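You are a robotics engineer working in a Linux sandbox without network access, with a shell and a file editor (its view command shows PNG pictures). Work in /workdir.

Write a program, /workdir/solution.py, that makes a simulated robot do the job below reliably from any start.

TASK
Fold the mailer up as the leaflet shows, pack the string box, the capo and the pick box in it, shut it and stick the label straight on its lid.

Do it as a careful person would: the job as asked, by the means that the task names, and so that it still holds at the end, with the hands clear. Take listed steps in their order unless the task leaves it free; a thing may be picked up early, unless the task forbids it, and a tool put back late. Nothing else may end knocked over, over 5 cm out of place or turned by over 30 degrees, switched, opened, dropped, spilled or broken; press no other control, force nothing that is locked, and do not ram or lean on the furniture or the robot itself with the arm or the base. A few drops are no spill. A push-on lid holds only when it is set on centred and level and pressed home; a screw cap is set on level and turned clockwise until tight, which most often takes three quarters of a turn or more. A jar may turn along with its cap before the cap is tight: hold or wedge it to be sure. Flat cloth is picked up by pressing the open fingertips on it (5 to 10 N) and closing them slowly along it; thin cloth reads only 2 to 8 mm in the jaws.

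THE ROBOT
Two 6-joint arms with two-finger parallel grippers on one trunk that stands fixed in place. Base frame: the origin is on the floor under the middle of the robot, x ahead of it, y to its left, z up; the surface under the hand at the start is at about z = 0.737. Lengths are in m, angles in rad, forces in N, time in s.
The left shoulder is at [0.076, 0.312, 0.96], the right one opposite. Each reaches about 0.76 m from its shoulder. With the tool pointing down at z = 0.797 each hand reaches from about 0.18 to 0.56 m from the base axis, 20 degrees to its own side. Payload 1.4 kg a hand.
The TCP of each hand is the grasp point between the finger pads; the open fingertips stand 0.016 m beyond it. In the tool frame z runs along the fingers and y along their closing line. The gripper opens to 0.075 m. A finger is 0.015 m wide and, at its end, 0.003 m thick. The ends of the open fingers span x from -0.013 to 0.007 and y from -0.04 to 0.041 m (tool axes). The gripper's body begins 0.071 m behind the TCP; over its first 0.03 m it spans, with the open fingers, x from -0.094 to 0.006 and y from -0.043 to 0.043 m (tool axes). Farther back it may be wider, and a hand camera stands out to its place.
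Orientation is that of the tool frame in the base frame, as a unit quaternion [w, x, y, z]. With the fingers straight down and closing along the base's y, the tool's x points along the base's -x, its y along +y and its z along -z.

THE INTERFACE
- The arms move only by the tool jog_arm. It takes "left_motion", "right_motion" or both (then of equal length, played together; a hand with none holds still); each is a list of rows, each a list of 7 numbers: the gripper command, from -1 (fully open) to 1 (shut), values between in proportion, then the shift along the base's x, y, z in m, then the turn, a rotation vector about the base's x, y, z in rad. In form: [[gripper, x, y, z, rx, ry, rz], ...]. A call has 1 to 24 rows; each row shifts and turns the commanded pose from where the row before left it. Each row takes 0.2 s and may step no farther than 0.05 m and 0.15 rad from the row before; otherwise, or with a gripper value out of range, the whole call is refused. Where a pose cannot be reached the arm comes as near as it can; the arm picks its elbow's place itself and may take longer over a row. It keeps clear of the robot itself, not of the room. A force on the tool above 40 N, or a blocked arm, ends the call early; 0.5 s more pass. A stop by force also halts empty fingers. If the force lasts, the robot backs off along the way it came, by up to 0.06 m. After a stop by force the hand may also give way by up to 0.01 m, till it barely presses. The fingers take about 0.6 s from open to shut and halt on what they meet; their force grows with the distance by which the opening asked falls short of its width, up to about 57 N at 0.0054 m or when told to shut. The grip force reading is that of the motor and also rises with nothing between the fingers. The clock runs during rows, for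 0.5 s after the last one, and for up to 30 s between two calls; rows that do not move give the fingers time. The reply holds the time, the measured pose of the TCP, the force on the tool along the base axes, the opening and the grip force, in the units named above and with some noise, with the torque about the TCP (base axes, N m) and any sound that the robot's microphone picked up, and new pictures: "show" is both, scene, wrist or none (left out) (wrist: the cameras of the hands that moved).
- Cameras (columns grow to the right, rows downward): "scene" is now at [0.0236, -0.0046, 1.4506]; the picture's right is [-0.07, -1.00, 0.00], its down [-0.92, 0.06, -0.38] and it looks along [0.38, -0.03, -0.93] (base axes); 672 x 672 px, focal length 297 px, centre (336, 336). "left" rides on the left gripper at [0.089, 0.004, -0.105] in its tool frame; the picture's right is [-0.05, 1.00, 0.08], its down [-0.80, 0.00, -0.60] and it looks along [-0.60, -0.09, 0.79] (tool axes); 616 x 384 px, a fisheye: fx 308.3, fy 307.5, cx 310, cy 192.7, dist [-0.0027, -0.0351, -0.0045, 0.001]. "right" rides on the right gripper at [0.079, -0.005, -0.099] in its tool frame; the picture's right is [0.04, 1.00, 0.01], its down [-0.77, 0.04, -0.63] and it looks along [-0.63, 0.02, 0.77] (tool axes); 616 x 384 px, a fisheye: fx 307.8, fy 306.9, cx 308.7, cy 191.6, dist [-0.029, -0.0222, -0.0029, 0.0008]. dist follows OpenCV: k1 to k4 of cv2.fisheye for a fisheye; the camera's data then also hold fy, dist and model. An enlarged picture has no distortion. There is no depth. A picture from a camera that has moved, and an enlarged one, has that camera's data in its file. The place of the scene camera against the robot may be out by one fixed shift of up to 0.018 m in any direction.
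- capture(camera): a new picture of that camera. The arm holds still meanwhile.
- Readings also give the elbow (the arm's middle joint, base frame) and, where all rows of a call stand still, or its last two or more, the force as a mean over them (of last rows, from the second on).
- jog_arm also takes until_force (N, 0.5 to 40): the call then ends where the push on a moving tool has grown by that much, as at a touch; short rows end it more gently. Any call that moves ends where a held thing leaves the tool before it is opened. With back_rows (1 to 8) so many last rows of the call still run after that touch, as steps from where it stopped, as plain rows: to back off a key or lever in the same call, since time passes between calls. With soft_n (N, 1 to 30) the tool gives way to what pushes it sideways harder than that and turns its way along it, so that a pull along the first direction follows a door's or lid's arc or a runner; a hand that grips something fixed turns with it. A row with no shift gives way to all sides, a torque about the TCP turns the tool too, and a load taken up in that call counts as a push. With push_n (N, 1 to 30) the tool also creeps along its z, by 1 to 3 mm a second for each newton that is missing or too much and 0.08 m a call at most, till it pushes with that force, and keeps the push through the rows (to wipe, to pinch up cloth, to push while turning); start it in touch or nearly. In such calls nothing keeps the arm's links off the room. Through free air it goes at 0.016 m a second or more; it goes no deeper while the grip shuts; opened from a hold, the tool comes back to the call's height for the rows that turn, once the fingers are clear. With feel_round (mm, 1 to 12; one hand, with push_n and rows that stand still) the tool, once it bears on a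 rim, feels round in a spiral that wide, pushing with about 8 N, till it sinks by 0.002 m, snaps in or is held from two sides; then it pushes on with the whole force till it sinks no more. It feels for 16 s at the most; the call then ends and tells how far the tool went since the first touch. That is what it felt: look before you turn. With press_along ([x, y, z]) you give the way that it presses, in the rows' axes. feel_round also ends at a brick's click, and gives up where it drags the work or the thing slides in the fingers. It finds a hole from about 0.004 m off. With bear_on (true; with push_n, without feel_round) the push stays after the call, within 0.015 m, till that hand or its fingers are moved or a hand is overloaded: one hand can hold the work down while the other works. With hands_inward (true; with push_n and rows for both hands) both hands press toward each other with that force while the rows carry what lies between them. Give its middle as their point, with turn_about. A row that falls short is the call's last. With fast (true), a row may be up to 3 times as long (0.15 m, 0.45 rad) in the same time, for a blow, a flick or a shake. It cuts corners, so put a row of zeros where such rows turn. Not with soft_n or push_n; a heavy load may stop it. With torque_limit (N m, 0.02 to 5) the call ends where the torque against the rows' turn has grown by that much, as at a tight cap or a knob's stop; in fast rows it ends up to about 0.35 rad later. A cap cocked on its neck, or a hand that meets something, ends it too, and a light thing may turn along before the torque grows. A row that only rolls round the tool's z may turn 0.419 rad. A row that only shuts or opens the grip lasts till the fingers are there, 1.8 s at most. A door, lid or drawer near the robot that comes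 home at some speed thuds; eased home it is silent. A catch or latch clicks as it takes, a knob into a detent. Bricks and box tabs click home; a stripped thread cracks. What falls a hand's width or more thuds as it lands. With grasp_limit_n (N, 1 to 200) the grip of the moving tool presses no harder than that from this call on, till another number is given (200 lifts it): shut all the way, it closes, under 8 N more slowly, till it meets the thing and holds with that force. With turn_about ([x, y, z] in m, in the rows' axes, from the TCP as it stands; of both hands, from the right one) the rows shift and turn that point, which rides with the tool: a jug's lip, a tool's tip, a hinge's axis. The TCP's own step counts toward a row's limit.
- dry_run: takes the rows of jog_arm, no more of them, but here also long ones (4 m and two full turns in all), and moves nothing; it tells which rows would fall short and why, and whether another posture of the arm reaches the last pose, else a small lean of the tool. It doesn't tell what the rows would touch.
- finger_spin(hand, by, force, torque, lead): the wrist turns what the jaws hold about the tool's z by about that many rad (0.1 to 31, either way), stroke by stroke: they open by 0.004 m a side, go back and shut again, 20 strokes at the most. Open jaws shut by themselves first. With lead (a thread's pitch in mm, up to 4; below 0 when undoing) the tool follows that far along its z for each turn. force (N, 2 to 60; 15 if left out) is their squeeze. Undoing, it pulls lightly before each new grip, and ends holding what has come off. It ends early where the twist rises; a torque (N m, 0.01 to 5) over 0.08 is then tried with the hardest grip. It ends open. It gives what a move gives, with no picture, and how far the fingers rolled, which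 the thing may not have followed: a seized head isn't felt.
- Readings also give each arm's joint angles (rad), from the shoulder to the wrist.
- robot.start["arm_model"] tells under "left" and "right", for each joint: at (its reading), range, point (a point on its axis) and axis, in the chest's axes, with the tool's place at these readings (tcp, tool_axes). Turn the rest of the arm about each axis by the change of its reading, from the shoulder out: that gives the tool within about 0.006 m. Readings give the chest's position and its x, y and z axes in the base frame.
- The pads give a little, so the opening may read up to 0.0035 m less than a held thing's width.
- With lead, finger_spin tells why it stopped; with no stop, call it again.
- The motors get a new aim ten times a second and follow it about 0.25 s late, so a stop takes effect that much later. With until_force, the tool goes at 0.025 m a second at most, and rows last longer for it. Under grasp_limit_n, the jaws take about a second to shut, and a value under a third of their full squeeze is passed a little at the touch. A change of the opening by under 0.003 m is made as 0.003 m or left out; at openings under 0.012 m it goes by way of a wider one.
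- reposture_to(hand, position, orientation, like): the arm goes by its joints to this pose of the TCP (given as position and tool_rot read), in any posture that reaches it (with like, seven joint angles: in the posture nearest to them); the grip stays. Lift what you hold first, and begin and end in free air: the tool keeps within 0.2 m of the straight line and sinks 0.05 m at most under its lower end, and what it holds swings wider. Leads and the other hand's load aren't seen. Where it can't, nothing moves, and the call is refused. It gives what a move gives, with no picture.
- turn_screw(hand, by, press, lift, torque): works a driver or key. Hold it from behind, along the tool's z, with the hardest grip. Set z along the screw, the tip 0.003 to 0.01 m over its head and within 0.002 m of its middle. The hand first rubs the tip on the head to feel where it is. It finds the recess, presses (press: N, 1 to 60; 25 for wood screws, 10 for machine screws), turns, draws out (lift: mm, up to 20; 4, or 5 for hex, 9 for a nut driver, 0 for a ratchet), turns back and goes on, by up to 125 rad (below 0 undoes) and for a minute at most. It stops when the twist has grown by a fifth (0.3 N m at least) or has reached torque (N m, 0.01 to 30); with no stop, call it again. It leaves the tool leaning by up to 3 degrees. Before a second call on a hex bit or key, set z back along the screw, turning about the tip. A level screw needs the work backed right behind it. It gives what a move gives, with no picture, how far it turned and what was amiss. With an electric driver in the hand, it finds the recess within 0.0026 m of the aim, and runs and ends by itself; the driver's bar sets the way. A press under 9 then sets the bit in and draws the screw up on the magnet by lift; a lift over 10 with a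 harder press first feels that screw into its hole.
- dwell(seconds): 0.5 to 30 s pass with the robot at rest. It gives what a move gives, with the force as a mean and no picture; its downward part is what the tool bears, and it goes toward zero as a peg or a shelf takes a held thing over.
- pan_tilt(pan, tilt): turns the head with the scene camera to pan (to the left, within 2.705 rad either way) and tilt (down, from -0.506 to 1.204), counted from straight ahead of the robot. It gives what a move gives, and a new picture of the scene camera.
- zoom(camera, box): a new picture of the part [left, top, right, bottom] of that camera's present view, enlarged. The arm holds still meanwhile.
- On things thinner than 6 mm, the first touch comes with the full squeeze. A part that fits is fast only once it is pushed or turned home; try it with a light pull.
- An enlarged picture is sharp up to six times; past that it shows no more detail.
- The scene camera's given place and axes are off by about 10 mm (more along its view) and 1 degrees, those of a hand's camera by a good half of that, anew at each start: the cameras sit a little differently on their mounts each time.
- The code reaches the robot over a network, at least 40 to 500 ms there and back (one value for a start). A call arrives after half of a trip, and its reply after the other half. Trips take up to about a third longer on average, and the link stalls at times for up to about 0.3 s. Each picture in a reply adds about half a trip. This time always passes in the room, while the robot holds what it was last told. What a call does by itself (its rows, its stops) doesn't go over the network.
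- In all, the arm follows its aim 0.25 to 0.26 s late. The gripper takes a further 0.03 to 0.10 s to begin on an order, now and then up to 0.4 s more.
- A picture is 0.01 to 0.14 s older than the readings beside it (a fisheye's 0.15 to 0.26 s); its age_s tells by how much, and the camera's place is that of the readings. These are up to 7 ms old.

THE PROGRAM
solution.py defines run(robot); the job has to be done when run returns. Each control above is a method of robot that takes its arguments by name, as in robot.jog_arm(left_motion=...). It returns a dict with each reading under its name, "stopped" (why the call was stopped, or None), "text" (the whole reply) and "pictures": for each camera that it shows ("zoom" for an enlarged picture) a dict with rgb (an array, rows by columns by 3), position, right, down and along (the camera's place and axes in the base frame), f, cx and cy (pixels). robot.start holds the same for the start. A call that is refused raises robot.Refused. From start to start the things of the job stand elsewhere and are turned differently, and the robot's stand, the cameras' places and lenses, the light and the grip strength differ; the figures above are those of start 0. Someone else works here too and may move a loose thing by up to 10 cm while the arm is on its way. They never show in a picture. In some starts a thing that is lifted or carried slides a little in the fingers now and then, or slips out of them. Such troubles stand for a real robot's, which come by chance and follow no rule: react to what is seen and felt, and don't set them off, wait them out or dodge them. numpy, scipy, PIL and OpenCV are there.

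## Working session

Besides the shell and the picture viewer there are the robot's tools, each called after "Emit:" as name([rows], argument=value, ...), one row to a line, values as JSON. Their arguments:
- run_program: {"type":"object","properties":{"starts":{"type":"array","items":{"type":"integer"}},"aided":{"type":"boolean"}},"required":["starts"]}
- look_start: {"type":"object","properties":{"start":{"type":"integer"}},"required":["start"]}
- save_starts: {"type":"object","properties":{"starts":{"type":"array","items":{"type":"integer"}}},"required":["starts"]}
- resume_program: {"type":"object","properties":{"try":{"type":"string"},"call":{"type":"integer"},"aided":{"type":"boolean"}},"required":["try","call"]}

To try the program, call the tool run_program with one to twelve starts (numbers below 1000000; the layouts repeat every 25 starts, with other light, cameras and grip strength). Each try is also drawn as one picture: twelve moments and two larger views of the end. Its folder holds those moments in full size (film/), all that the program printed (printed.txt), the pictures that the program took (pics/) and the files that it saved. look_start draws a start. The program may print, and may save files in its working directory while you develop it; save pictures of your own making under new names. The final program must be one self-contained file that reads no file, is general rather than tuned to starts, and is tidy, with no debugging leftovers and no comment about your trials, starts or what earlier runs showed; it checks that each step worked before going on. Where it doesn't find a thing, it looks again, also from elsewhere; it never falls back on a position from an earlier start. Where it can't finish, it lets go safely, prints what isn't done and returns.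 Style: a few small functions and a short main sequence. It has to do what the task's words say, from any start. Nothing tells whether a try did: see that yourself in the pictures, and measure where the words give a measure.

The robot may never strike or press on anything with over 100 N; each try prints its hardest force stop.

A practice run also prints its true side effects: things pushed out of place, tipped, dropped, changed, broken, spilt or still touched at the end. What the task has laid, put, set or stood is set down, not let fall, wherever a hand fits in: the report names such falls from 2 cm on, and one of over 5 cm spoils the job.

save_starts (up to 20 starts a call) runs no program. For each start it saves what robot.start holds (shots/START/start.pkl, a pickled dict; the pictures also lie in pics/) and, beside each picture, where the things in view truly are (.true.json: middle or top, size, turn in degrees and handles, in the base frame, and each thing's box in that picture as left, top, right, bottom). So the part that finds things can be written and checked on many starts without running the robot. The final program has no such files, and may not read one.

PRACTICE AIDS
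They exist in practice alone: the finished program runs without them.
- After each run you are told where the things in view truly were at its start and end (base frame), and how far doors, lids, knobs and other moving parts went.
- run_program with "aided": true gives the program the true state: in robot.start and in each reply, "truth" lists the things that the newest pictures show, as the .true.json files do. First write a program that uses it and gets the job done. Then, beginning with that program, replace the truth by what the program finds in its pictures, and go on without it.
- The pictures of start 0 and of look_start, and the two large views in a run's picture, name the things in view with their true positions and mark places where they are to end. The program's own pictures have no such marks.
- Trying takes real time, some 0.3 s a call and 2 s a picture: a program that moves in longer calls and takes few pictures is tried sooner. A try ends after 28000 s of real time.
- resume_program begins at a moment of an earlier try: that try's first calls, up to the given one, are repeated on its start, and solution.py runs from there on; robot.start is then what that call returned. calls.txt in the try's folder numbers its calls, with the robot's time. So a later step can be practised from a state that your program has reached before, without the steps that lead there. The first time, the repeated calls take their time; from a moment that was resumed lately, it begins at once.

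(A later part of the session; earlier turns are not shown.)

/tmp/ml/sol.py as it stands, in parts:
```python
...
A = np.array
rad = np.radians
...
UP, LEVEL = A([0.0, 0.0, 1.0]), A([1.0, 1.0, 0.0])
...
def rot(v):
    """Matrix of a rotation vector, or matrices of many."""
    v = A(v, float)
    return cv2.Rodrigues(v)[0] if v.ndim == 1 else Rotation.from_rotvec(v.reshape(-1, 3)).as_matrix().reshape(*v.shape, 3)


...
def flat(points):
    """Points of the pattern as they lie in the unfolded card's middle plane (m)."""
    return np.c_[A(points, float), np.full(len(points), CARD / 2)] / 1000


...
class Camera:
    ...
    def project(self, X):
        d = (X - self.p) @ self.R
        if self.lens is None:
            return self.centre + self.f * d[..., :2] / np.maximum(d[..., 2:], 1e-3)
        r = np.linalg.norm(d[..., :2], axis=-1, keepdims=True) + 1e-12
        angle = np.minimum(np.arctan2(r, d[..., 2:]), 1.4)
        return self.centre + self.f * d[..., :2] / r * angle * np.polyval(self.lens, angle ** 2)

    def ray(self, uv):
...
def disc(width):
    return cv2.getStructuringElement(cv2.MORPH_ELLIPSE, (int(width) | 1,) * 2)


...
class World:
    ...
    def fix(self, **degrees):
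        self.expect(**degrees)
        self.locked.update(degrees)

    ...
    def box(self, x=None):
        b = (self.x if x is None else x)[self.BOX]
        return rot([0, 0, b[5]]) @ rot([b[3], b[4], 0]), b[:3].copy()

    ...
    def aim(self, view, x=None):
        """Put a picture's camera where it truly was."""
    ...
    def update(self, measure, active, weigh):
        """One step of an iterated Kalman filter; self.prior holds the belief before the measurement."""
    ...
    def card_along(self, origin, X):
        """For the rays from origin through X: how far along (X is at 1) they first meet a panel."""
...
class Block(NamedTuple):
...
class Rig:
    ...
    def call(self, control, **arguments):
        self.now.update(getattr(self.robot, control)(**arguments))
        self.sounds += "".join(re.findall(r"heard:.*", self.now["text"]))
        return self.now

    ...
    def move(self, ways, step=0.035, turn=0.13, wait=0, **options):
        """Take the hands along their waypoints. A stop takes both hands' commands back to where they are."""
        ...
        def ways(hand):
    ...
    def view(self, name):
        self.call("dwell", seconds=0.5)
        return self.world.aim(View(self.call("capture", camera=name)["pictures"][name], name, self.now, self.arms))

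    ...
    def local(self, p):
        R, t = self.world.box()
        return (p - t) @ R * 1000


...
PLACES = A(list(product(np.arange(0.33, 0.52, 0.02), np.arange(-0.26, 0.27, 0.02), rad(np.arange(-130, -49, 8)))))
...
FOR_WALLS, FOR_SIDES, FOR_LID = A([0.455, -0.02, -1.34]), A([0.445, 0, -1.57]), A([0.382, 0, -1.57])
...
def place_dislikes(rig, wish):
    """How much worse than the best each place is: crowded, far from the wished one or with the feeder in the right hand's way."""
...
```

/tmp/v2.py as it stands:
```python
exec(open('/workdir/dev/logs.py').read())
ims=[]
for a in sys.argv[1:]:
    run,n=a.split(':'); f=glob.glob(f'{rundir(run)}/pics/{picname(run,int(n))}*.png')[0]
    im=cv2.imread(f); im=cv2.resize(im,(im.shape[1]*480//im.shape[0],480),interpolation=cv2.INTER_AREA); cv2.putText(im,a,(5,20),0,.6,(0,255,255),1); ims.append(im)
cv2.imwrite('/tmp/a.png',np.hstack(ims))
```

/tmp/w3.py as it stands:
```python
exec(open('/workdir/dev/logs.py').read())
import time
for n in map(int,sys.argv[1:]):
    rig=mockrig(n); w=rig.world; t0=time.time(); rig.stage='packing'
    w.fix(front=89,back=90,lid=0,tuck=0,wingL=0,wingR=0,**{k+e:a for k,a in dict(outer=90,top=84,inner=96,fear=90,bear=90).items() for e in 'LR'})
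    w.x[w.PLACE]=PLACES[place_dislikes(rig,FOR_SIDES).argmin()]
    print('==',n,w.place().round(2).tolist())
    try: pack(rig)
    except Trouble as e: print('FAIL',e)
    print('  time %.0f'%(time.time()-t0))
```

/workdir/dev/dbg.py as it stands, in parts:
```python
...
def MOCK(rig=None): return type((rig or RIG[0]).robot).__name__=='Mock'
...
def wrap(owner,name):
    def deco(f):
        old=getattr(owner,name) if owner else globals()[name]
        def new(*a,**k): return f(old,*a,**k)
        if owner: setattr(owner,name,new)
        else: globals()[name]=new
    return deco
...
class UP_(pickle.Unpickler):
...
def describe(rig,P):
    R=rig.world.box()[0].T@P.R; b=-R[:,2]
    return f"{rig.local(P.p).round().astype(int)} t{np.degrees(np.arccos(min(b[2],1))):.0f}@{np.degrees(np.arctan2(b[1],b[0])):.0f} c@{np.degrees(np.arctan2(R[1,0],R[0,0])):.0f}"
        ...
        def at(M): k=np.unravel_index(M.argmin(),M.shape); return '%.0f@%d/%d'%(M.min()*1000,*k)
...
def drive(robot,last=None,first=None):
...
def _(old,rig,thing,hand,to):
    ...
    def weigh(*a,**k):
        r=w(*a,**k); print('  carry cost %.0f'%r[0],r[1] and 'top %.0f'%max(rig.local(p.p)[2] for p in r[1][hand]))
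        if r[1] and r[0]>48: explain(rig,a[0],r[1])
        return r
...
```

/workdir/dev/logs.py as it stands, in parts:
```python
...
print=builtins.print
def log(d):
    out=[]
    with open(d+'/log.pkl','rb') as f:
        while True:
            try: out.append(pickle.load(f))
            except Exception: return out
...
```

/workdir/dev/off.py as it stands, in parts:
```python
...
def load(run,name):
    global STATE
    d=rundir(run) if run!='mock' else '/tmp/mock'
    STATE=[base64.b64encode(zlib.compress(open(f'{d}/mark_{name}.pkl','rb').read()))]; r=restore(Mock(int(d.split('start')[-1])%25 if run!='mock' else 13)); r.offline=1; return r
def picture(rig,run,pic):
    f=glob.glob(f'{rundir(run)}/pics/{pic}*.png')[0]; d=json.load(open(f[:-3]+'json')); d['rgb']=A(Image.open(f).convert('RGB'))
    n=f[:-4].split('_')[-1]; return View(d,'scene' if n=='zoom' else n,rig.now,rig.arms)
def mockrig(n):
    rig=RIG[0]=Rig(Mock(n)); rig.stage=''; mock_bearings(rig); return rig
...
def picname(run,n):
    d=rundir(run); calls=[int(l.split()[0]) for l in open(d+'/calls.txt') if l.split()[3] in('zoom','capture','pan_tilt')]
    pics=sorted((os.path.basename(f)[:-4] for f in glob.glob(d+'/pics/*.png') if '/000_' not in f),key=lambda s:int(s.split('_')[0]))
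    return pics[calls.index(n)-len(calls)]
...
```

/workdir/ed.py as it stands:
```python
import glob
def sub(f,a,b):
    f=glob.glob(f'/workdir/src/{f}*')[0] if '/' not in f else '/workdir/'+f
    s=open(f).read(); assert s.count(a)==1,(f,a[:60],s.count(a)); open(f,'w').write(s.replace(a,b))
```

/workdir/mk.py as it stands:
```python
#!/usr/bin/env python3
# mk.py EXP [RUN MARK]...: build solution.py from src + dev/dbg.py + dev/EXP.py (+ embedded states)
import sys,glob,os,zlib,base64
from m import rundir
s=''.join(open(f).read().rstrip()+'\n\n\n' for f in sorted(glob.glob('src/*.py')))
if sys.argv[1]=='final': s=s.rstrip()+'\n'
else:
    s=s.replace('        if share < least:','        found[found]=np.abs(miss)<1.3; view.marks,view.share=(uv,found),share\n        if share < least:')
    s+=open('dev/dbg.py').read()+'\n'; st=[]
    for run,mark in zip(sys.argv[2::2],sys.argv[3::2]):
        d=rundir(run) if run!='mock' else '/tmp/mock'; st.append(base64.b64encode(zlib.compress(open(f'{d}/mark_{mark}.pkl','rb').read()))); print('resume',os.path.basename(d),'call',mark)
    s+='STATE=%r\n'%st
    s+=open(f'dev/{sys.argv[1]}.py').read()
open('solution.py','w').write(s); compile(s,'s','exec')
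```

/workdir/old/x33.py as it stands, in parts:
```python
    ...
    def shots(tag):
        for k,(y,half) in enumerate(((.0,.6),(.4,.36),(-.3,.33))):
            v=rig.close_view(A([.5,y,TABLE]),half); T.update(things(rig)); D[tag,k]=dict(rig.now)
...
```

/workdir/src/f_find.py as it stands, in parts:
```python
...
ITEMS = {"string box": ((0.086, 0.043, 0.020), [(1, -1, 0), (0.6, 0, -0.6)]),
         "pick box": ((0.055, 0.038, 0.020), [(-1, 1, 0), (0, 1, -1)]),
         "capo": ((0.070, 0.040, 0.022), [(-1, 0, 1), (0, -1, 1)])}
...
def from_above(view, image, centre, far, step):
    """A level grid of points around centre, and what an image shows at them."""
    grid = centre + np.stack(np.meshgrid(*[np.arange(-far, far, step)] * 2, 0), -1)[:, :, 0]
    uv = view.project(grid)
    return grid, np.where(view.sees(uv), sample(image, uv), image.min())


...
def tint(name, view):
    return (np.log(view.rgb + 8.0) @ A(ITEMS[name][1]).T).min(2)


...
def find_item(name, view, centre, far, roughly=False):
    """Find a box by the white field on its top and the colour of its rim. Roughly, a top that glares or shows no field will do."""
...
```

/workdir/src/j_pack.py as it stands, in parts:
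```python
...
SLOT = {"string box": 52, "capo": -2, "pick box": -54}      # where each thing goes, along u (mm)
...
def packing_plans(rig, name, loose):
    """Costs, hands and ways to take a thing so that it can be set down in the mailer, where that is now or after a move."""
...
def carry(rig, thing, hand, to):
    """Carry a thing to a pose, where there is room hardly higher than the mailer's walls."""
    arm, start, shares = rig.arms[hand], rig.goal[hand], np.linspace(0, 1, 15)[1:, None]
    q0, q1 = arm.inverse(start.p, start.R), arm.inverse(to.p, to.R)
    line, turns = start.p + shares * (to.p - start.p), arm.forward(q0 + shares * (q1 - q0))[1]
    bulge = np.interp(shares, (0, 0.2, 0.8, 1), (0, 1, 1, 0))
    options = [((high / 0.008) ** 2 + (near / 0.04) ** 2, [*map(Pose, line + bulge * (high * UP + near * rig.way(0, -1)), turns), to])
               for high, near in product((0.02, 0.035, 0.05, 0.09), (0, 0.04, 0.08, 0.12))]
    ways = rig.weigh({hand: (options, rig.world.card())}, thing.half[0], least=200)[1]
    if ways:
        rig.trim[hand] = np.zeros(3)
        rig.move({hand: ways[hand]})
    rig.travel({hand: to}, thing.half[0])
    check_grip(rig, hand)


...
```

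```bash
cd /workdir && cat > /tmp/e6.py <<'E'
from ed import sub
sub('j_','np.linspace(0, 1, 15)','np.linspace(0, 1, 21)')
sub('j_','(high / 0.008) ** 2 + (near / 0.04) ** 2','(high / 0.012) ** 2 + (near / 0.06) ** 2')
sub('j_','least=200','least=70')
sub('j_','rig.move({hand: ways[hand]})','rig.move({hand: ways[hand][::2]}, step=0.045)')
sub('dev/dbg.py',"r[0]>48: explain","r[0]>0 and MOCK(rig): explain")
E
PYTHONPATH=. python3 /tmp/e6.py; ./mk.py all; (python3 /tmp/w3.py $(seq 0 2 24) > /tmp/w3a.txt 2>&1 &  python3 /tmp/w3.py $(seq 1 2 24) > /tmp/w3b.txt 2>&1; wait); cat /tmp/w3a.txt /tmp/w3b.txt | grep -A1 -E "==|carry|FAIL|Error|packing:" | grep -E "==|carry|FAIL|Error|packing:|why" | sed -E 's/ *carry cost//; s/.*why.* card ([-0-9@/]+).*/(\1)/; s/\[.*//' | tr '\n' ' ' | sed 's/==/\n/g'
```

```text
 0   31 top 130 (26@19/23)  24 top 130 (26@20/23)  21 top 131 (26@20/22) 
 2   42 top 131 (26@19/23)  22 top 130 (26@19/23)  19 top 131 (26@19/22) 
 4   27 top 131 (26@20/23)  29 top 130 (26@20/23)  20 top 131 (26@20/22) 
 6   41 top 146 (26@19/23)  inf None  12 top 324 (26@26/23)  56 top 131 (26@6/11) 
 8   34 top 130 (26@19/23)  20 top 130 (26@19/23)  18 top 131 (26@19/22) 
 10   37 top 130 (26@19/23)  26 top 130 (25@19/23)  inf None  6 top 253 (26@26/22) 
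 12   30 top 130 (26@20/23)  19 top 130 (26@20/23)  17 top 116 (26@20/22) 
 14   43 top 131 (26@19/23)  19 top 130 (26@19/23)  21 top 131 (26@20/22) 
 16   40 top 132 (26@19/23)  23 top 131 (24@0/26)  20 top 131 (26@20/22) 
 18   inf None  12 top 327 (26@26/23)  44 top 145 (24@19/23)  53 top 131 (25@19/23) 
 20   44 top 145 (26@20/23)  31 top 130 (18@1/26)  52 top 146 (11@1/26) 
 22   32 top 131 (26@20/23)  28 top 130 (26@19/23)  18 top 116 (26@20/22) 
 24   44 top 147 (26@20/23)  21 top 132 (26@20/23)  21 top 131 (26@20/22) 
 1   47 top 130 (26@20/23)  19 top 130 (26@20/23)  20 top 116 (26@19/22) 
 3   28 top 130 (26@19/23)  22 top 130 (26@19/23)  17 top 116 (26@19/22) 
 5   38 top 131 (26@19/23)  24 top 131 (26@19/23)  20 top 131 (26@19/22) 
 7   28 top 132 (26@20/23)  19 top 131 (26@20/23)  39 top 131 (7@0/26) 
 9   47 top 145 (26@20/23)  25 top 130 (26@20/23)  26 top 131 (25@19/23) 
 11   44 top 145 (26@19/23)  26 top 130 (26@19/23)  inf None  10 top 332 (26@26/22) 
 13   40 top 131 (26@19/23)  21 top 130 (26@19/23)  21 top 131 (26@19/22) 
 15   43 top 146 (26@20/23)  26 top 130 (26@20/23)  20 top 131 (26@19/22) 
 17   36 top 131 (26@19/23)  20 top 130 (26@19/23)  19 top 131 (26@20/22) 
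 19   31 top 131 (26@19/23)  18 top 130 (26@19/23)  18 top 131 (26@19/22) 
 21   45 top 146 (26@19/23)  32 top 130 (24@1/26)  20 top 116 (26@19/22) 
 23   31 top 130 (26@19/23)  29 top 130 (26@19/23)  51 top 131 (15@0/18) 
```

```bash
cd /workdir && cat > /tmp/w4.py <<'E'
exec(open('/workdir/dev/logs.py').read())
import time
rng=np.random.default_rng(int(sys.argv[1]))
rig=mockrig(int(sys.argv[1])); w=rig.world; rig.stage='packing'
w.fix(front=89,back=90,lid=0,tuck=0,wingL=0,wingR=0,**{k+e:a for k,a in dict(outer=90,top=84,inner=96,fear=90,bear=90).items() for e in 'LR'})
w.x[w.PLACE]=PLACES[place_dislikes(rig,FOR_SIDES).argmin()]
all_={k:rig.obstacles.pop(k) for k in SLOT}
for j,name in enumerate(SLOT):
    n=0
    while n<9:
        half=A(ITEMS[name][0])/2; u,v,yaw=rng.uniform(-80,30),rng.uniform(-30,30),rng.uniform(0,180)
        c=A(list(product((-1,1),(-1,1),(0,))))*half*1000@rot(UP*rad(yaw)).T+[u,v,0]
        if np.abs(c[:,1]).max()>59 or c[:,0].min()<-90 or c[:,0].max()>(90,30,-22)[j]: continue
        n+=1
        loose={k:all_[k] for k in list(SLOT)[j:]}; loose[name]=Block(rig.at(u,v,10),w.box()[0]@rot(UP*rad(yaw)),half)
        P=sorted(packing_plans(rig,name,loose),key=lambda p:p[0])
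        print(name,'%.0f %.0f %.0f'%(u,v,yaw),len(P),P and ('%.0f'%P[0][0],P[0][1],'%.0f'%(P[0][2].take[0].gap*1000),describe(rig,P[0][2].take[0])))
E
python3 /tmp/w4.py 3
```

```text
string box -33 5 133 246 ('20', 'left', '69', '[-33   5   7] t36@-57 c@-42')
string box -3 -12 0 264 ('33', 'right', '55', '[ -3 -12   7] t36@-10 c@5')
string box 18 5 85 256 ('7', 'left', '69', '[18  5  7] t35@-95 c@-95')
string box 3 23 18 256 ('43', 'left', '69', '[-15  17   7] t37@-143 c@-171')
string box 13 -6 86 262 ('9', 'left', '69', '[13 -6  7] t35@-94 c@-94')
string box -36 7 35 266 ('26', 'left', '69', '[-36   7   7] t36@-135 c@-149')
string box 14 -20 174 272 ('26', 'right', '69', '[ 33 -22   7] t28@-34 c@0')
string box -11 6 175 256 ('29', 'right', '55', '[8 5 7] t28@-33 c@1')
string box 7 17 10 266 ('60', 'left', '69', '[-12  14   7] t37@-151 c@-180')
capo -47 -0 153 240 ('34', 'right', '52', '[-47   0   6] t28@-55 c@-21')
capo -20 12 9 254 ('39', 'right', '52', '[-20  12   6] t28@-18 c@16')
capo -5 -8 106 137 ('23', 'left', '52', '[-5 -8  6] t35@-74 c@-74')
capo -6 10 94 168 ('16', 'right', '52', '[-6 10  6] t35@-86 c@-86')
capo -19 -18 89 270 ('10', 'right', '66', '[-19 -18   6] t25@-91 c@-91')
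capo -22 -18 133 256 ('27', 'right', '52', '[-33  -6   6] t35@-47 c@-47')
capo -37 -7 164 246 ('32', 'right', '52', '[-37  -7   6] t26@-31 c@-13')
capo -37 -9 63 270 ('16', 'right', '66', '[-37  -9   6] t26@-103 c@-121')
capo -27 -9 47 268 ('28', 'right', '52', '[-27  -9   6] t26@-118 c@-136')
pick box -61 1 73 300 ('40', 'right', '64', '[-65 -11   7] t26@-93 c@-110')
pick box -57 23 84 300 ('50', 'left', '50', '[-57  23   7] t37@-77 c@-106')
pick box -57 2 163 260 ('32', 'right', '50', '[-57   2   7] t26@-32 c@-14')
pick box -53 9 10 239 ('37', 'left', '64', '[-53   9   7] t37@-150 c@-179')
pick box -60 21 61 300 ('58', 'left', '64', '[-66  11   7] t37@-100 c@-129')
pick box -64 -19 96 300 ('33', 'right', '64', '[-64 -19   7] t26@-99 c@-81')
pick box -52 18 66 297 ('57', 'left', '64', '[-57   7   7] t35@-114 c@-114')
pick box -56 -24 145 300 ('36', 'left', '64', '[-56 -24   7] t35@-35 c@-35')
pick box -55 -0 15 241 ('35', 'left', '50', '[-55   0   7] t28@-137 c@-171')
```

```bash
cd /workdir; ls runs/131_start131/mark_5* runs/131_start135/mark_4* runs/131_start135/mark_5*; sed -n '578,592p' runs/131_start131/calls.txt | cut -c1-100; cat mk.py; cat dev/all.py; sed -n '/^def restore/,/^SHORT/p' dev/dbg.py
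```

```text
runs/131_start131/mark_524.pkl
runs/131_start131/mark_529.pkl
runs/131_start131/mark_546.pkl
runs/131_start131/mark_569.pkl
runs/131_start131/mark_592.pkl
runs/131_start135/mark_428.pkl
runs/131_start135/mark_453.pkl
runs/131_start135/mark_458.pkl
runs/131_start135/mark_477.pkl
runs/131_start135/mark_526.pkl
578 1073.7 s jog_arm
579 1075.3 s jog_arm
580 1081.0 s jog_arm
581 1081.9 s jog_arm
582 1081.9 s zoom
583 1083.5 s jog_arm
584 1084.2 s jog_arm
585 1086.2 s jog_arm
586 1088.0 s jog_arm
587 1092.7 s jog_arm
588 1093.5 s reposture_to
589 1094.2 s reposture_to
590 1094.3 s zoom
591 1095.1 s zoom
592 1095.2 s zoom
#!/usr/bin/env python3
# mk.py EXP [RUN MARK]...: build solution.py from src + dev/dbg.py + dev/EXP.py (+ embedded states)
import sys,glob,os,zlib,base64
from m import rundir
s=''.join(open(f).read().rstrip()+'\n\n\n' for f in sorted(glob.glob('src/*.py')))
if sys.argv[1]=='final': s=s.rstrip()+'\n'
else:
    s=s.replace('        if share < least:','        found[found]=np.abs(miss)<1.3; view.marks,view.share=(uv,found),share\n        if share < least:')
    s+=open('dev/dbg.py').read()+'\n'; st=[]
    for run,mark in zip(sys.argv[2::2],sys.argv[3::2]):
        d=rundir(run) if run!='mock' else '/tmp/mock'; st.append(base64.b64encode(zlib.compress(open(f'{d}/mark_{mark}.pkl','rb').read()))); print('resume',os.path.basename(d),'call',mark)
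    s+='STATE=%r\n'%st
    s+=open(f'dev/{sys.argv[1]}.py').read()
open('solution.py','w').write(s); compile(s,'s','exec')
def run(robot):
    rig=drive(robot)
    if not MOCK(rig): rig.call('dwell',seconds=20)
def restore(robot):
    d=min((UP_(io.BytesIO(zlib.decompress(base64.b64decode(s)))).load() for s in STATE),key=lambda d:abs(d['now']['t']-robot.start['t'])+100*sum(np.abs(A(d['now'][h+'_joint angles'])-robot.start[h+'_joint angles']).sum() for h in HANDS)); TRUTH.update(d.pop('TRUTH'))
    for a in d['arms'].values(): a.straight=.2403; a.range[1:3,0]=-.6,.44
    if type(robot).__name__=="Mock": robot.resume(d)
    rig=RIG[0]=Rig.__new__(Rig); rig.robot=robot; rig.snags={h:[] for h in HANDS}; vars(rig).update(d); rig.now.update(robot.start); rig.world.arms=rig.arms; rig.world.locked={k:rig.world.angle(k)+(k in('front','back') and isinstance(rig.world.locked,list)) for k in rig.world.locked}
    if MOCK(rig) and 'rundir' not in globals(): mock_vision(rig)
    return rig
SHORT={'front wall':'front','back wall':'back','lid':'lid','tuck flap':'tuck'}
```

```bash
cd /workdir && python3 - <<'E'
import sys; sys.path.insert(0,'.')
from ed import sub
sub('./mk.py',"    s+=open('dev/dbg.py')","    s=s.replace('loose = {name: rig.obstacles[name] for name in SLOT}','loose = {name: rig.obstacles[name] for name in SLOT if name in rig.obstacles}')\n    s+=open('dev/dbg.py')")
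open('dev/repick.py','w').write('''@wrap(None,'restore')
def _(old,robot):
    rig=old(robot); rig.obstacles.setdefault('capo',rig.obstacles['pick box']); return rig
def run(robot):
    rig=drive(robot,first='packing the string box, the capo and the pick box')
    rig.call('dwell',seconds=20)
''')
E
./mk.py repick 131_start131 592 131_start135 526
```

```text
resume 131_start131 call 592
resume 131_start135 call 526
```

Emit:
resume_program(try="131_start131", call=592, aided=true)

```text
start 131: the program ran to its end; ended at 1133 s after 27 calls; force stops 1, the hardest at 40 N; side effects: pa capo was dropped, not set down; capo was let fall 13 cm into its place; picture: runs/132_start131/film.png
truly, at the start (base frame, m): mailer middle [0.473, -0.112, 0.744], turned -131.0 degrees; string box middle [0.538, 0.256, 0.757], turned -104.0 degrees; mailer inside top [0.476, -0.115, 0.746], turned -131.0 degrees; capo middle [0.616, 0.242, 0.759], turned -100.0 degrees; pick box middle [0.702, 0.229, 0.758], turned 150.0 degrees; label middle [0.473, -0.443, 0.818], turned -97.0 degrees; mailer right front ear middle [0.327, -0.146, 0.744], turned to -0.0 degrees (shut 90.0, open 0.0); mailer right outer wall middle [0.39, -0.207, 0.744], turned to 0.0 degrees (shut 90.0, open 0.0); mailer right wall top middle [0.37, -0.23, 0.744], turned to 0.0 degrees (shut 90.0, open 0.0); mailer right inner wall middle [0.35, -0.253, 0.744], turned to 0.0 degrees (shut 90.0, open 0.0); mailer front wall middle [0.407, -0.054, 0.744], turned to 0.0 degrees (shut 90.0, open 0.0); mailer right back ear middle [0.459, -0.262, 0.744], turned to 0.0 degrees (shut 90.0, open 0.0); mailer back wall middle [0.54, -0.171, 0.744], turned to -0.0 degrees (shut 90.0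, open 0.0); mailer right lid wing middle [0.536, -0.31, 0.744], turned to 0.0 degrees (shut 90.0, open 0.0); white player clock key middle [0.32, 0.688, 0.79], slid to -0.0 (shut 0.0, open 0.003); clock reset key middle [0.373, 0.671, 0.787], slid to -0.0 (shut 0.0, open 0.003)
truly, at the end (base frame, m): mailer middle [0.421, -0.003, 0.744], turned -85.0 degrees; string box middle [0.432, -0.054, 0.755], turned -176.0 degrees; mailer inside top [0.425, -0.003, 0.746], turned -85.0 degrees; capo middle [0.411, 0.01, 0.757], turned -173.0 degrees; pick box middle [0.702, 0.229, 0.758], turned 150.0 degrees; label middle [0.473, -0.443, 0.818], turned -97.0 degrees; label feeder middle [0.511, -0.447, 0.78], turned -97.0 degrees; mailer left lid wing middle [0.475, 0.109, 0.861], turned to 0.4 degrees (shut 90.0, open 0.0); mailer left wall top middle [0.413, 0.092, 0.799], turned to 92.6 degrees (shut 90.0, open 0.0); mailer right front ear middle [0.394, -0.101, 0.771], turned to 89.5 degrees (shut 90.0, open 0.0); mailer right wall top middle [0.428, -0.098, 0.8], turned to 84.0 degrees (shut 90.0, open 0.0); mailer left front ear middle [0.378, 0.089, 0.771], turned to 89.5 degrees (shut 90.0, open 0.0); mailer right lid wing middle [0.492, -0.105, 0.861], turned to 0.0 degrees (shut 90.0, open 0.0); mailer left outer wall middle [0.413, 0.095, 0.772], turned to 89.5 degrees (shut 90.0, open 0.0); clock reset key middle [0.373, 0.671, 0.787], slid to -0.0 (shut 0.0, open 0.003); mailer right outer wall middle [0.429, -0.102, 0.772], turned to 89.5 degrees (shut 90.0, open 0.0)
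truly, parts that move: mailer right front ear turns from 90 (shut) to 0 (open) degrees: -0 at the start, -40.5 to 167.3 on the way, 89.5 at the end; mailer right outer wall turns from 90 (shut) to 0 (open) degrees: 0 at the start, 0 to 90.5 on the way, 89.5 at the end; mailer right wall top turns from 90 (shut) to 0 (open) degrees: 0 at the start, -0.3 to 157 on the way, 84 at the end; mailer right inner wall turns from 90 (shut) to 0 (open) degrees: 0 at the start, -5.7 to 107.9 on the way, 95.2 at the end; mailer front wall turns from 90 (shut) to 0 (open) degrees: 0 at the start, 0 to 149.8 on the way, 89 at the end; mailer right back ear turns from 90 (shut) to 0 (open) degrees: 0 at the start, -56.1 to 172 on the way, 89.5 at the end; mailer back wall turns from 90 (shut) to 0 (open) degrees: -0 at the start, -0 to 155.3 on the way, 89.1 at the end; mailer right lid wing turns from 90 (shut) to 0 (open) degrees: 0 at the start, 0 to 0 on the way, 0 at the end
```

```bash
cd /workdir; cut -c1-260 runs/132_start131/trace.txt; python3 dev/lg.py 132_start131 600 619 l 2>&1 | cut -c1-200
```

```text
593   look (0.422 -0.002 -86) err [ 1  1 -1] 
618 ERROR FAILED packing the string box, the capo and the pick box: Trouble('the capo is not to be seen') [('pack', 2065), ('all_are_in', 2061), ('locate', 1138)]
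618 END FAILED packing the string box, the capo and the pick box: Trouble('the capo is not to be seen') t=1110 real 35 cpu 8 MB 188
600      box[1 -1 1 1 t0] 
605 travel  l[-501 -179 206] e[0 1 1] F[0 0 0] g75  
612 travel  l[-380 -110 207] e[-1 2 0] F[0 -1 0] g75  
```

```bash
cd /workdir; python3 /tmp/v2.py 132_start131:594 132_start131:597
```

```text
(no output)
```

View /tmp/a.png

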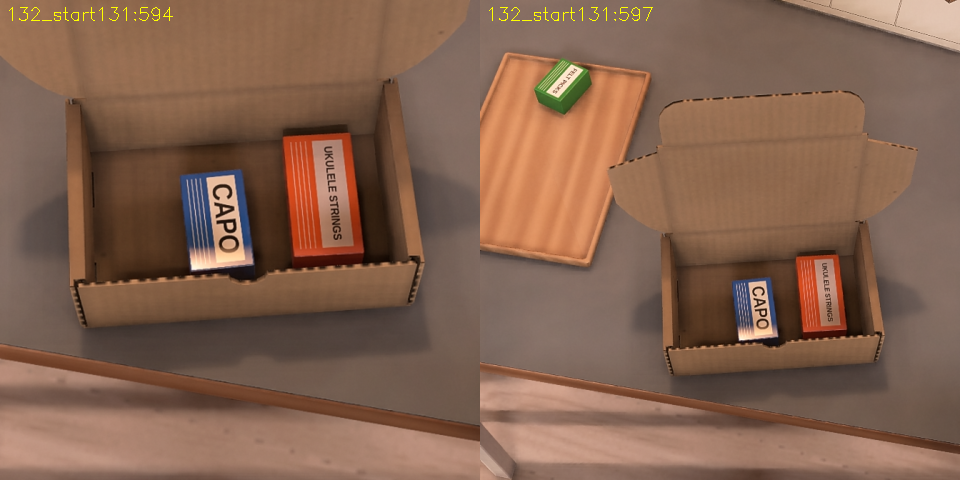

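```bash
cd /workdir && cat > /tmp/collect.py <<'E'
exec(open('/workdir/dev/logs.py').read())
out=[]
for d in sorted(sum((glob.glob(f'/workdir/runs/{a}*') for a in sys.argv[1:]),[])):
    if not os.path.exists(d+'/log.pkl') or not glob.glob(d+'/pics/*png'): continue
    run=d[14:]; TT={}; marks=sorted(int(f.split('_')[-1][:-4]) for f in glob.glob(d+'/mark_*')); k=0
    if len(marks)<2: continue
    for r in log(d):
        t=r['now'].get('truth') or []; t=t['things'] if isinstance(t,dict) else t
        for x in t: TT[x['name']]=x
        by=[b.split(':')[0] for b in r['by']]
        if r['control']!='zoom' or r['n']<200: continue
        if ('all_are_in' in by and 'look' in by) or by[-1:]==['close_view'] and 'look' in by and False or 'locate' in by:
            if all(n in TT for n in ITEMS): out.append((run,marks[1],r['n'],{k:v for k,v in r['now'].items() if k not in('truth','text')},r['x'],{n:TT[n] for n in ITEMS},by))
pickle.dump(out,open('/tmp/shots.pkl','wb')); print(len(out),len({o[0] for o in out}))
E
python3 /tmp/collect.py 12 13; grep -n "def disc" -A3 src/*.py;  grep -n "def sample" -A5 src/*.py; grep -n "def whiteness" -A3 src/*.py
```

```text
664 68
src/c_arm.py:160:def disc(width):
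src/c_arm.py-161-    return cv2.getStructuringElement(cv2.MORPH_ELLIPSE, (int(width) | 1,) * 2)
src/c_arm.py:136:def sample(image, uv):
src/c_arm.py-137-    return map_coordinates(image, [uv[..., 1], uv[..., 0]], order=1, mode="nearest")
src/c_arm.py-138-
src/c_arm.py-139-
src/c_arm.py-140-def tinge(rgb):
src/c_arm.py-141-    """A picture's colours without their brightness."""
src/c_arm.py:150:def whiteness(rgb):
src/c_arm.py-151-    return np.log(cv2.GaussianBlur(rgb.astype(np.float32), (0, 0), 0.5).min(2) + 8)
src/c_arm.py-152-
src/c_arm.py-153-
```

```bash
cd /workdir; cat > /tmp/fc.py <<'E'
def find_by_colour(rig, name, view, centre, far):
    """Find a box, on whichever long face it lies, as the place where its outline best covers its colour. The mailer may hide a part."""
    colour, step, size = tint(name, view), 0.002, A(ITEMS[name][0])
    for reach in (far, 0.09):
        grid, plan = from_above(view, np.clip((colour - max(0.05, np.percentile(colour, 95))) / 0.2, 0, 1), centre, reach, step)
        hidden = 1.0 * (rig.world.card_along(view.p, grid.reshape(-1, 3)).reshape(plan.shape) < 0.98)
        sight, found = centre - view.p, []
        for yaw, (liking, half) in product(rad(np.arange(-90, 90, 5)), ((0.05, size / 2), (0, size[[0, 2, 1]] / 2))):
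            corners = A(list(product((-1, 1), repeat=3))) * half @ rot(UP * yaw).T
            outline = cv2.convexHull(np.int32((corners - corners[:, 2:] * sight / sight[2])[:, 1::-1] / step + 40.5))
            shape = cv2.fillConvexPoly(np.zeros((81, 81)), outline, 1)
            around = cv2.dilate(shape, disc(15)) - cv2.dilate(shape, disc(5))
            score = (cv2.filter2D(plan, -1, shape - 2 * around) + 0.2 * cv2.filter2D(hidden, -1, shape)) / shape.sum() ** 0.5
            k = score.argmax()
            found.append((score.flat[k] * (1 + liking), grid.reshape(-1, 3)[k], yaw, half, cv2.filter2D(plan, -1, shape - 2 * around).flat[k] / shape.sum()))
        score, centre, yaw, half, share = max(found, key=lambda f: f[0])
    return share, Block(centre + UP * half, rot(UP * yaw), half)
E
cat > /tmp/t3.py <<'E'
exec(open('/workdir/dev/logs.py').read())
import collections,time
cv2.setNumThreads(1)
exec(open('/tmp/fc.py').read())
S=pickle.load(open('/tmp/shots.pkl','rb')); part,every=int(sys.argv[1]),int(sys.argv[2])
special=[s for s in S if (s[0],s[2]) in (('132_start131',597),('131_start135',504),('131_start135',505))]+[s for s in S if s[0]=='130_start136' and s[2]>505][:2]
S=(S[::every]+special)[part::2]; last=None; out=[]
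for run,m,n,now,x,TT,by in S:
    if run!=last: rig=load(run,m); last=run
    rig.now.update(now); rig.world.x=x.copy()
    try: v=rig.world.aim(picture(rig,run,picname(run,n)))
    except Exception as e: continue
    table=rig.at(0,0)*UP; ray=v.R@[*((A(v.rgb.shape[1::-1])/2-v.centre)/v.f),1]; c=v.p+ray*(table[2]-v.p[2])/ray[2]
    for name in ITEMS:
        T=A(TT[name]['centre']); t0=time.time(); sc,f=find_by_colour(rig,name,v,c,.27); t0=time.time()-t0
        uv=v.project(T); vis=bool((uv>50).all() and (uv<A(v.rgb.shape[1::-1])-50).all())
        g=find_item(name,v,c,.27)
        dy=(np.degrees(np.arctan2(f.axes[1,0],f.axes[0,0]))-TT[name]['yaw']+90)%180-90
        out.append(dict(run=run,n=n,name=name,sc=sc,e=np.linalg.norm((f.middle-T)[:2])*1000,dy=dy,side=f.half[1]<.015,tilt=TT[name]['tilt'],vis=vis,inside=bool((np.abs(rig.local(T)[:2])<(95,62)).all()),normal=g is not None,t=t0))
pickle.dump(out,open(f'/tmp/t3_{part}.pkl','wb'))
E
cat > /tmp/t4.py <<'E'
import pickle,numpy as np
O=sum((pickle.load(open(f'/tmp/t3_{p}.pkl','rb')) for p in (0,1)),[])
q=lambda a,ps=(0,5,50,95,100):np.round(np.percentile(a,ps),2).tolist() if len(a) else []
print('time',q([o['t'] for o in O]))
for name in('string box','capo','pick box'):
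    for ins in(False,True):
        X=[o for o in O if o['name']==name and o['vis'] and o['inside']==ins]; G=[o for o in X if o['e']<25]
        print(name,'inside' if ins else 'outside',len(X),'normal',sum(o['normal'] for o in X),'hit',len(G),'side',sum(o['side'] for o in G),'sc',q([o['sc'] for o in G]),'e',q([o['e'] for o in G],(50,90,100)),'dy',q([abs(o['dy']) for o in G],(50,90,100)))
    F=sorted((o for o in O if o['name']==name and o['e']>=25),key=lambda o:-o['sc'])
    print('   false',len(F),[(o['run'],o['n'],round(float(o['sc']),2),round(o['e']),o['vis']) for o in F[:5]])
for o in O:
    if o['run']=='132_start131' and o['name']=='capo' or o['tilt']>20 and o['vis'] or o['run']=='130_start136' and o['n']>505 and o['name']=='string box': print(o['run'],o['n'],o['name'],'sc %.2f e %.0f dy %.0f'%(o['sc'],o['e'],o['dy']),o['side'],o['vis'])
E
(timeout 500 python3 /tmp/t3.py 0 5 & timeout 500 python3 /tmp/t3.py 1 5; wait); python3 /tmp/t4.py
```

```text
time [0.9, 0.92, 0.96, 1.07, 1.16]
string box outside 49 normal 43 hit 42 side 0 sc [0.33, 0.39, 0.53, 0.61, 0.62] e [11.23, 14.72, 19.31] dy [72.5, 86.9, 89.0]
string box inside 14 normal 8 hit 10 side 0 sc [0.03, 0.15, 0.39, 0.48, 0.48] e [12.15, 15.22, 16.35] dy [78.5, 89.0, 89.0]
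   false 85 [('124_start100', 800, 0.44, 576, False), ('124_start100', 735, 0.43, 639, False), ('124_start100', 794, 0.38, 60, True), ('124_start102', 932, 0.35, 689, False), ('124_start122', 647, 0.32, 995, False)]
capo outside 88 normal 84 hit 88 side 0 sc [0.39, 0.45, 0.59, 0.67, 0.82] e [11.97, 15.79, 19.65] dy [71.0, 79.3, 86.0]
capo inside 5 normal 0 hit 3 side 3 sc [0.3, 0.3, 0.3, 0.3, 0.3] e [15.12, 15.12, 15.12] dy [73.0, 73.0, 73.0]
   false 45 [('130_start147', 646, 0.1, 910, False), ('124_start122', 709, 0.09, 828, False), ('120_start67', 995, 0.06, 35, False), ('131_start135', 517, 0.02, 611, False), ('120_start67', 1109, 0.02, 611, False)]
pick box outside 100 normal 100 hit 100 side 0 sc [0.44, 0.48, 0.59, 0.68, 0.72] e [13.22, 16.42, 18.38] dy [34.0, 84.0, 90.0]
pick box inside 3 normal 1 hit 2 side 0 sc [0.1, 0.11, 0.18, 0.25, 0.26] e [10.45, 10.92, 11.04] dy [75.0, 79.8, 81.0]
   false 33 [('131_start135', 517, 0.46, 520, False), ('132_start131', 609, 0.1, 508, False), ('120_start67', 1127, 0.06, 722, False), ('121_start84', 754, 0.05, 599, False), ('120_start67', 1109, 0.05, 716, False)]
130_start136 512 string box sc -0.00 e 369 dy 36 False True
130_start136 524 string box sc 0.19 e 397 dy 66 False True
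130_start136 535 string box sc 0.08 e 1052 dy 56 True False
131_start135 505 capo sc 0.82 e 14 dy 7 False True
132_start131 603 capo sc 0.00 e 222 dy -72 False False
132_start131 615 capo sc 0.30 e 15 dy 73 True True
131_start135 505 capo sc 0.82 e 14 dy 7 False True
130_start136 512 string box sc -0.00 e 369 dy 36 False True
130_start136 518 string box sc 0.00 e 338 dy 56 False True
130_start136 530 string box sc 0.00 e 217 dy 71 False True
131_start135 523 capo sc 0.82 e 14 dy 7 False True
132_start131 597 capo sc 0.30 e 15 dy 73 True True
132_start131 609 capo sc 0.00 e 381 dy 83 False False
131_start135 504 capo sc 0.80 e 15 dy 7 False True
132_start131 597 capo sc 0.30 e 15 dy 73 True True
130_start136 513 string box sc 0.19 e 398 dy 66 False True
```

```bash
cd /workdir && sed -i 's/\[:, 1::-1\] \/ step/[:, :2] \/ step/; s/half @ rot(UP \* yaw).T$/half @ rot(UP * yaw).T + UP * half/' /tmp/fc.py && (timeout 500 python3 /tmp/t3.py 0 5 & timeout 500 python3 /tmp/t3.py 1 5; wait); python3 /tmp/t4.py
```

```text
time [0.85, 0.88, 0.96, 1.06, 1.18]
string box outside 49 normal 43 hit 42 side 0 sc [0.37, 0.42, 0.54, 0.61, 0.63] e [3.48, 6.79, 22.3] dy [1.0, 3.0, 4.0]
string box inside 14 normal 8 hit 9 side 0 sc [0.3, 0.34, 0.42, 0.59, 0.59] e [4.13, 7.63, 17.93] dy [1.0, 18.0, 86.0]
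   false 85 [('124_start102', 932, 0.43, 678, False), ('124_start100', 800, 0.43, 565, False), ('124_start100', 735, 0.42, 626, False), ('121_start84', 754, 0.37, 489, False), ('124_start100', 794, 0.37, 52, True)]
capo outside 88 normal 84 hit 88 side 4 sc [0.4, 0.51, 0.63, 0.7, 0.99] e [3.32, 6.16, 9.47] dy [2.0, 4.0, 10.0]
capo inside 5 normal 0 hit 3 side 0 sc [0.29, 0.29, 0.29, 0.29, 0.29] e [3.14, 3.14, 3.14] dy [2.0, 2.0, 2.0]
   false 44 [('124_start122', 709, 0.25, 737, False), ('130_start147', 646, 0.1, 890, False), ('120_start67', 995, 0.06, 35, False), ('131_start135', 517, 0.02, 593, False), ('120_start67', 1109, 0.02, 596, False)]
pick box outside 100 normal 100 hit 100 side 0 sc [0.44, 0.55, 0.63, 0.69, 0.71] e [3.77, 6.27, 7.97] dy [2.0, 5.0, 6.0]
pick box inside 3 normal 1 hit 2 side 0 sc [0.1, 0.11, 0.21, 0.31, 0.32] e [9.0, 13.34, 14.43] dy [45.0, 80.2, 89.0]
   false 33 [('131_start135', 517, 0.51, 514, False), ('132_start131', 609, 0.09, 502, False), ('120_start67', 1127, 0.06, 698, False), ('121_start84', 754, 0.05, 594, False), ('120_start67', 1109, 0.04, 686, False)]
130_start136 512 string box sc 0.00 e 226 dy 36 False True
130_start136 524 string box sc 0.19 e 390 dy -39 False True
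130_start136 535 string box sc 0.08 e 992 dy -34 True False
131_start135 505 capo sc 0.99 e 1 dy 2 True True
132_start131 603 capo sc 0.00 e 204 dy -87 False False
132_start131 615 capo sc 0.29 e 3 dy -2 False True
131_start135 505 capo sc 0.99 e 1 dy 2 True True
130_start136 512 string box sc 0.00 e 226 dy 36 False True
130_start136 518 string box sc -0.00 e 255 dy 41 False True
130_start136 530 string box sc -0.00 e 331 dy 81 False True
131_start135 523 capo sc 0.99 e 1 dy 2 True True
132_start131 597 capo sc 0.29 e 3 dy -2 False True
132_start131 609 capo sc 0.00 e 381 dy 83 False False
131_start135 504 capo sc 0.98 e 2 dy 2 True True
132_start131 597 capo sc 0.29 e 3 dy -2 False True
130_start136 513 string box sc 0.19 e 390 dy -39 False True
```

```bash
cd /workdir && python3 - <<'E'
import pickle
O=sum((pickle.load(open(f'/tmp/t3_{p}.pkl','rb')) for p in (0,1)),[])
for o in O:
    if o['vis'] and (o['e']>12 or abs(o['dy'])>12): print(o['run'],o['n'],o['name'],'sc %.2f e %.0f dy %.0f'%(o['sc'],o['e'],o['dy']),'in' if o['inside'] else '',o['normal'])
E
python3 /tmp/v2.py 124_start100:794 124_start102:932 131_start135:517
```

```text
121_start84 760 string box sc 0.03 e 56 dy -90 in False
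126_start116 821 string box sc 0.24 e 655 dy -25 in False
126_start121 488 string box sc 0.49 e 22 dy 1  True
130_start136 512 string box sc 0.00 e 226 dy 36  False
130_start136 524 string box sc 0.19 e 390 dy -39  False
131_start128 765 string box sc 0.01 e 122 dy -89 in False
131_start128 765 pick box sc 0.00 e 35 dy -48 in False
131_start128 765 capo sc 0.00 e 35 dy -67 in False
130_start136 512 string box sc 0.00 e 226 dy 36  False
120_start67 995 string box sc 0.30 e 18 dy -86 in False
120_start67 1121 string box sc 0.01 e 123 dy -81 in False
120_start67 1121 pick box sc 0.10 e 14 dy -89 in False
120_start67 1121 capo sc 0.00 e 63 dy 83 in False
124_start100 794 string box sc 0.37 e 52 dy 2 in False
124_start105 627 string box sc 0.47 e 19 dy 3  True
126_start111 468 string box sc 0.00 e 397 dy 40  True
130_start136 518 string box sc -0.00 e 255 dy 41  False
130_start136 530 string box sc -0.00 e 331 dy 81  False
130_start136 513 string box sc 0.19 e 390 dy -39  False
```

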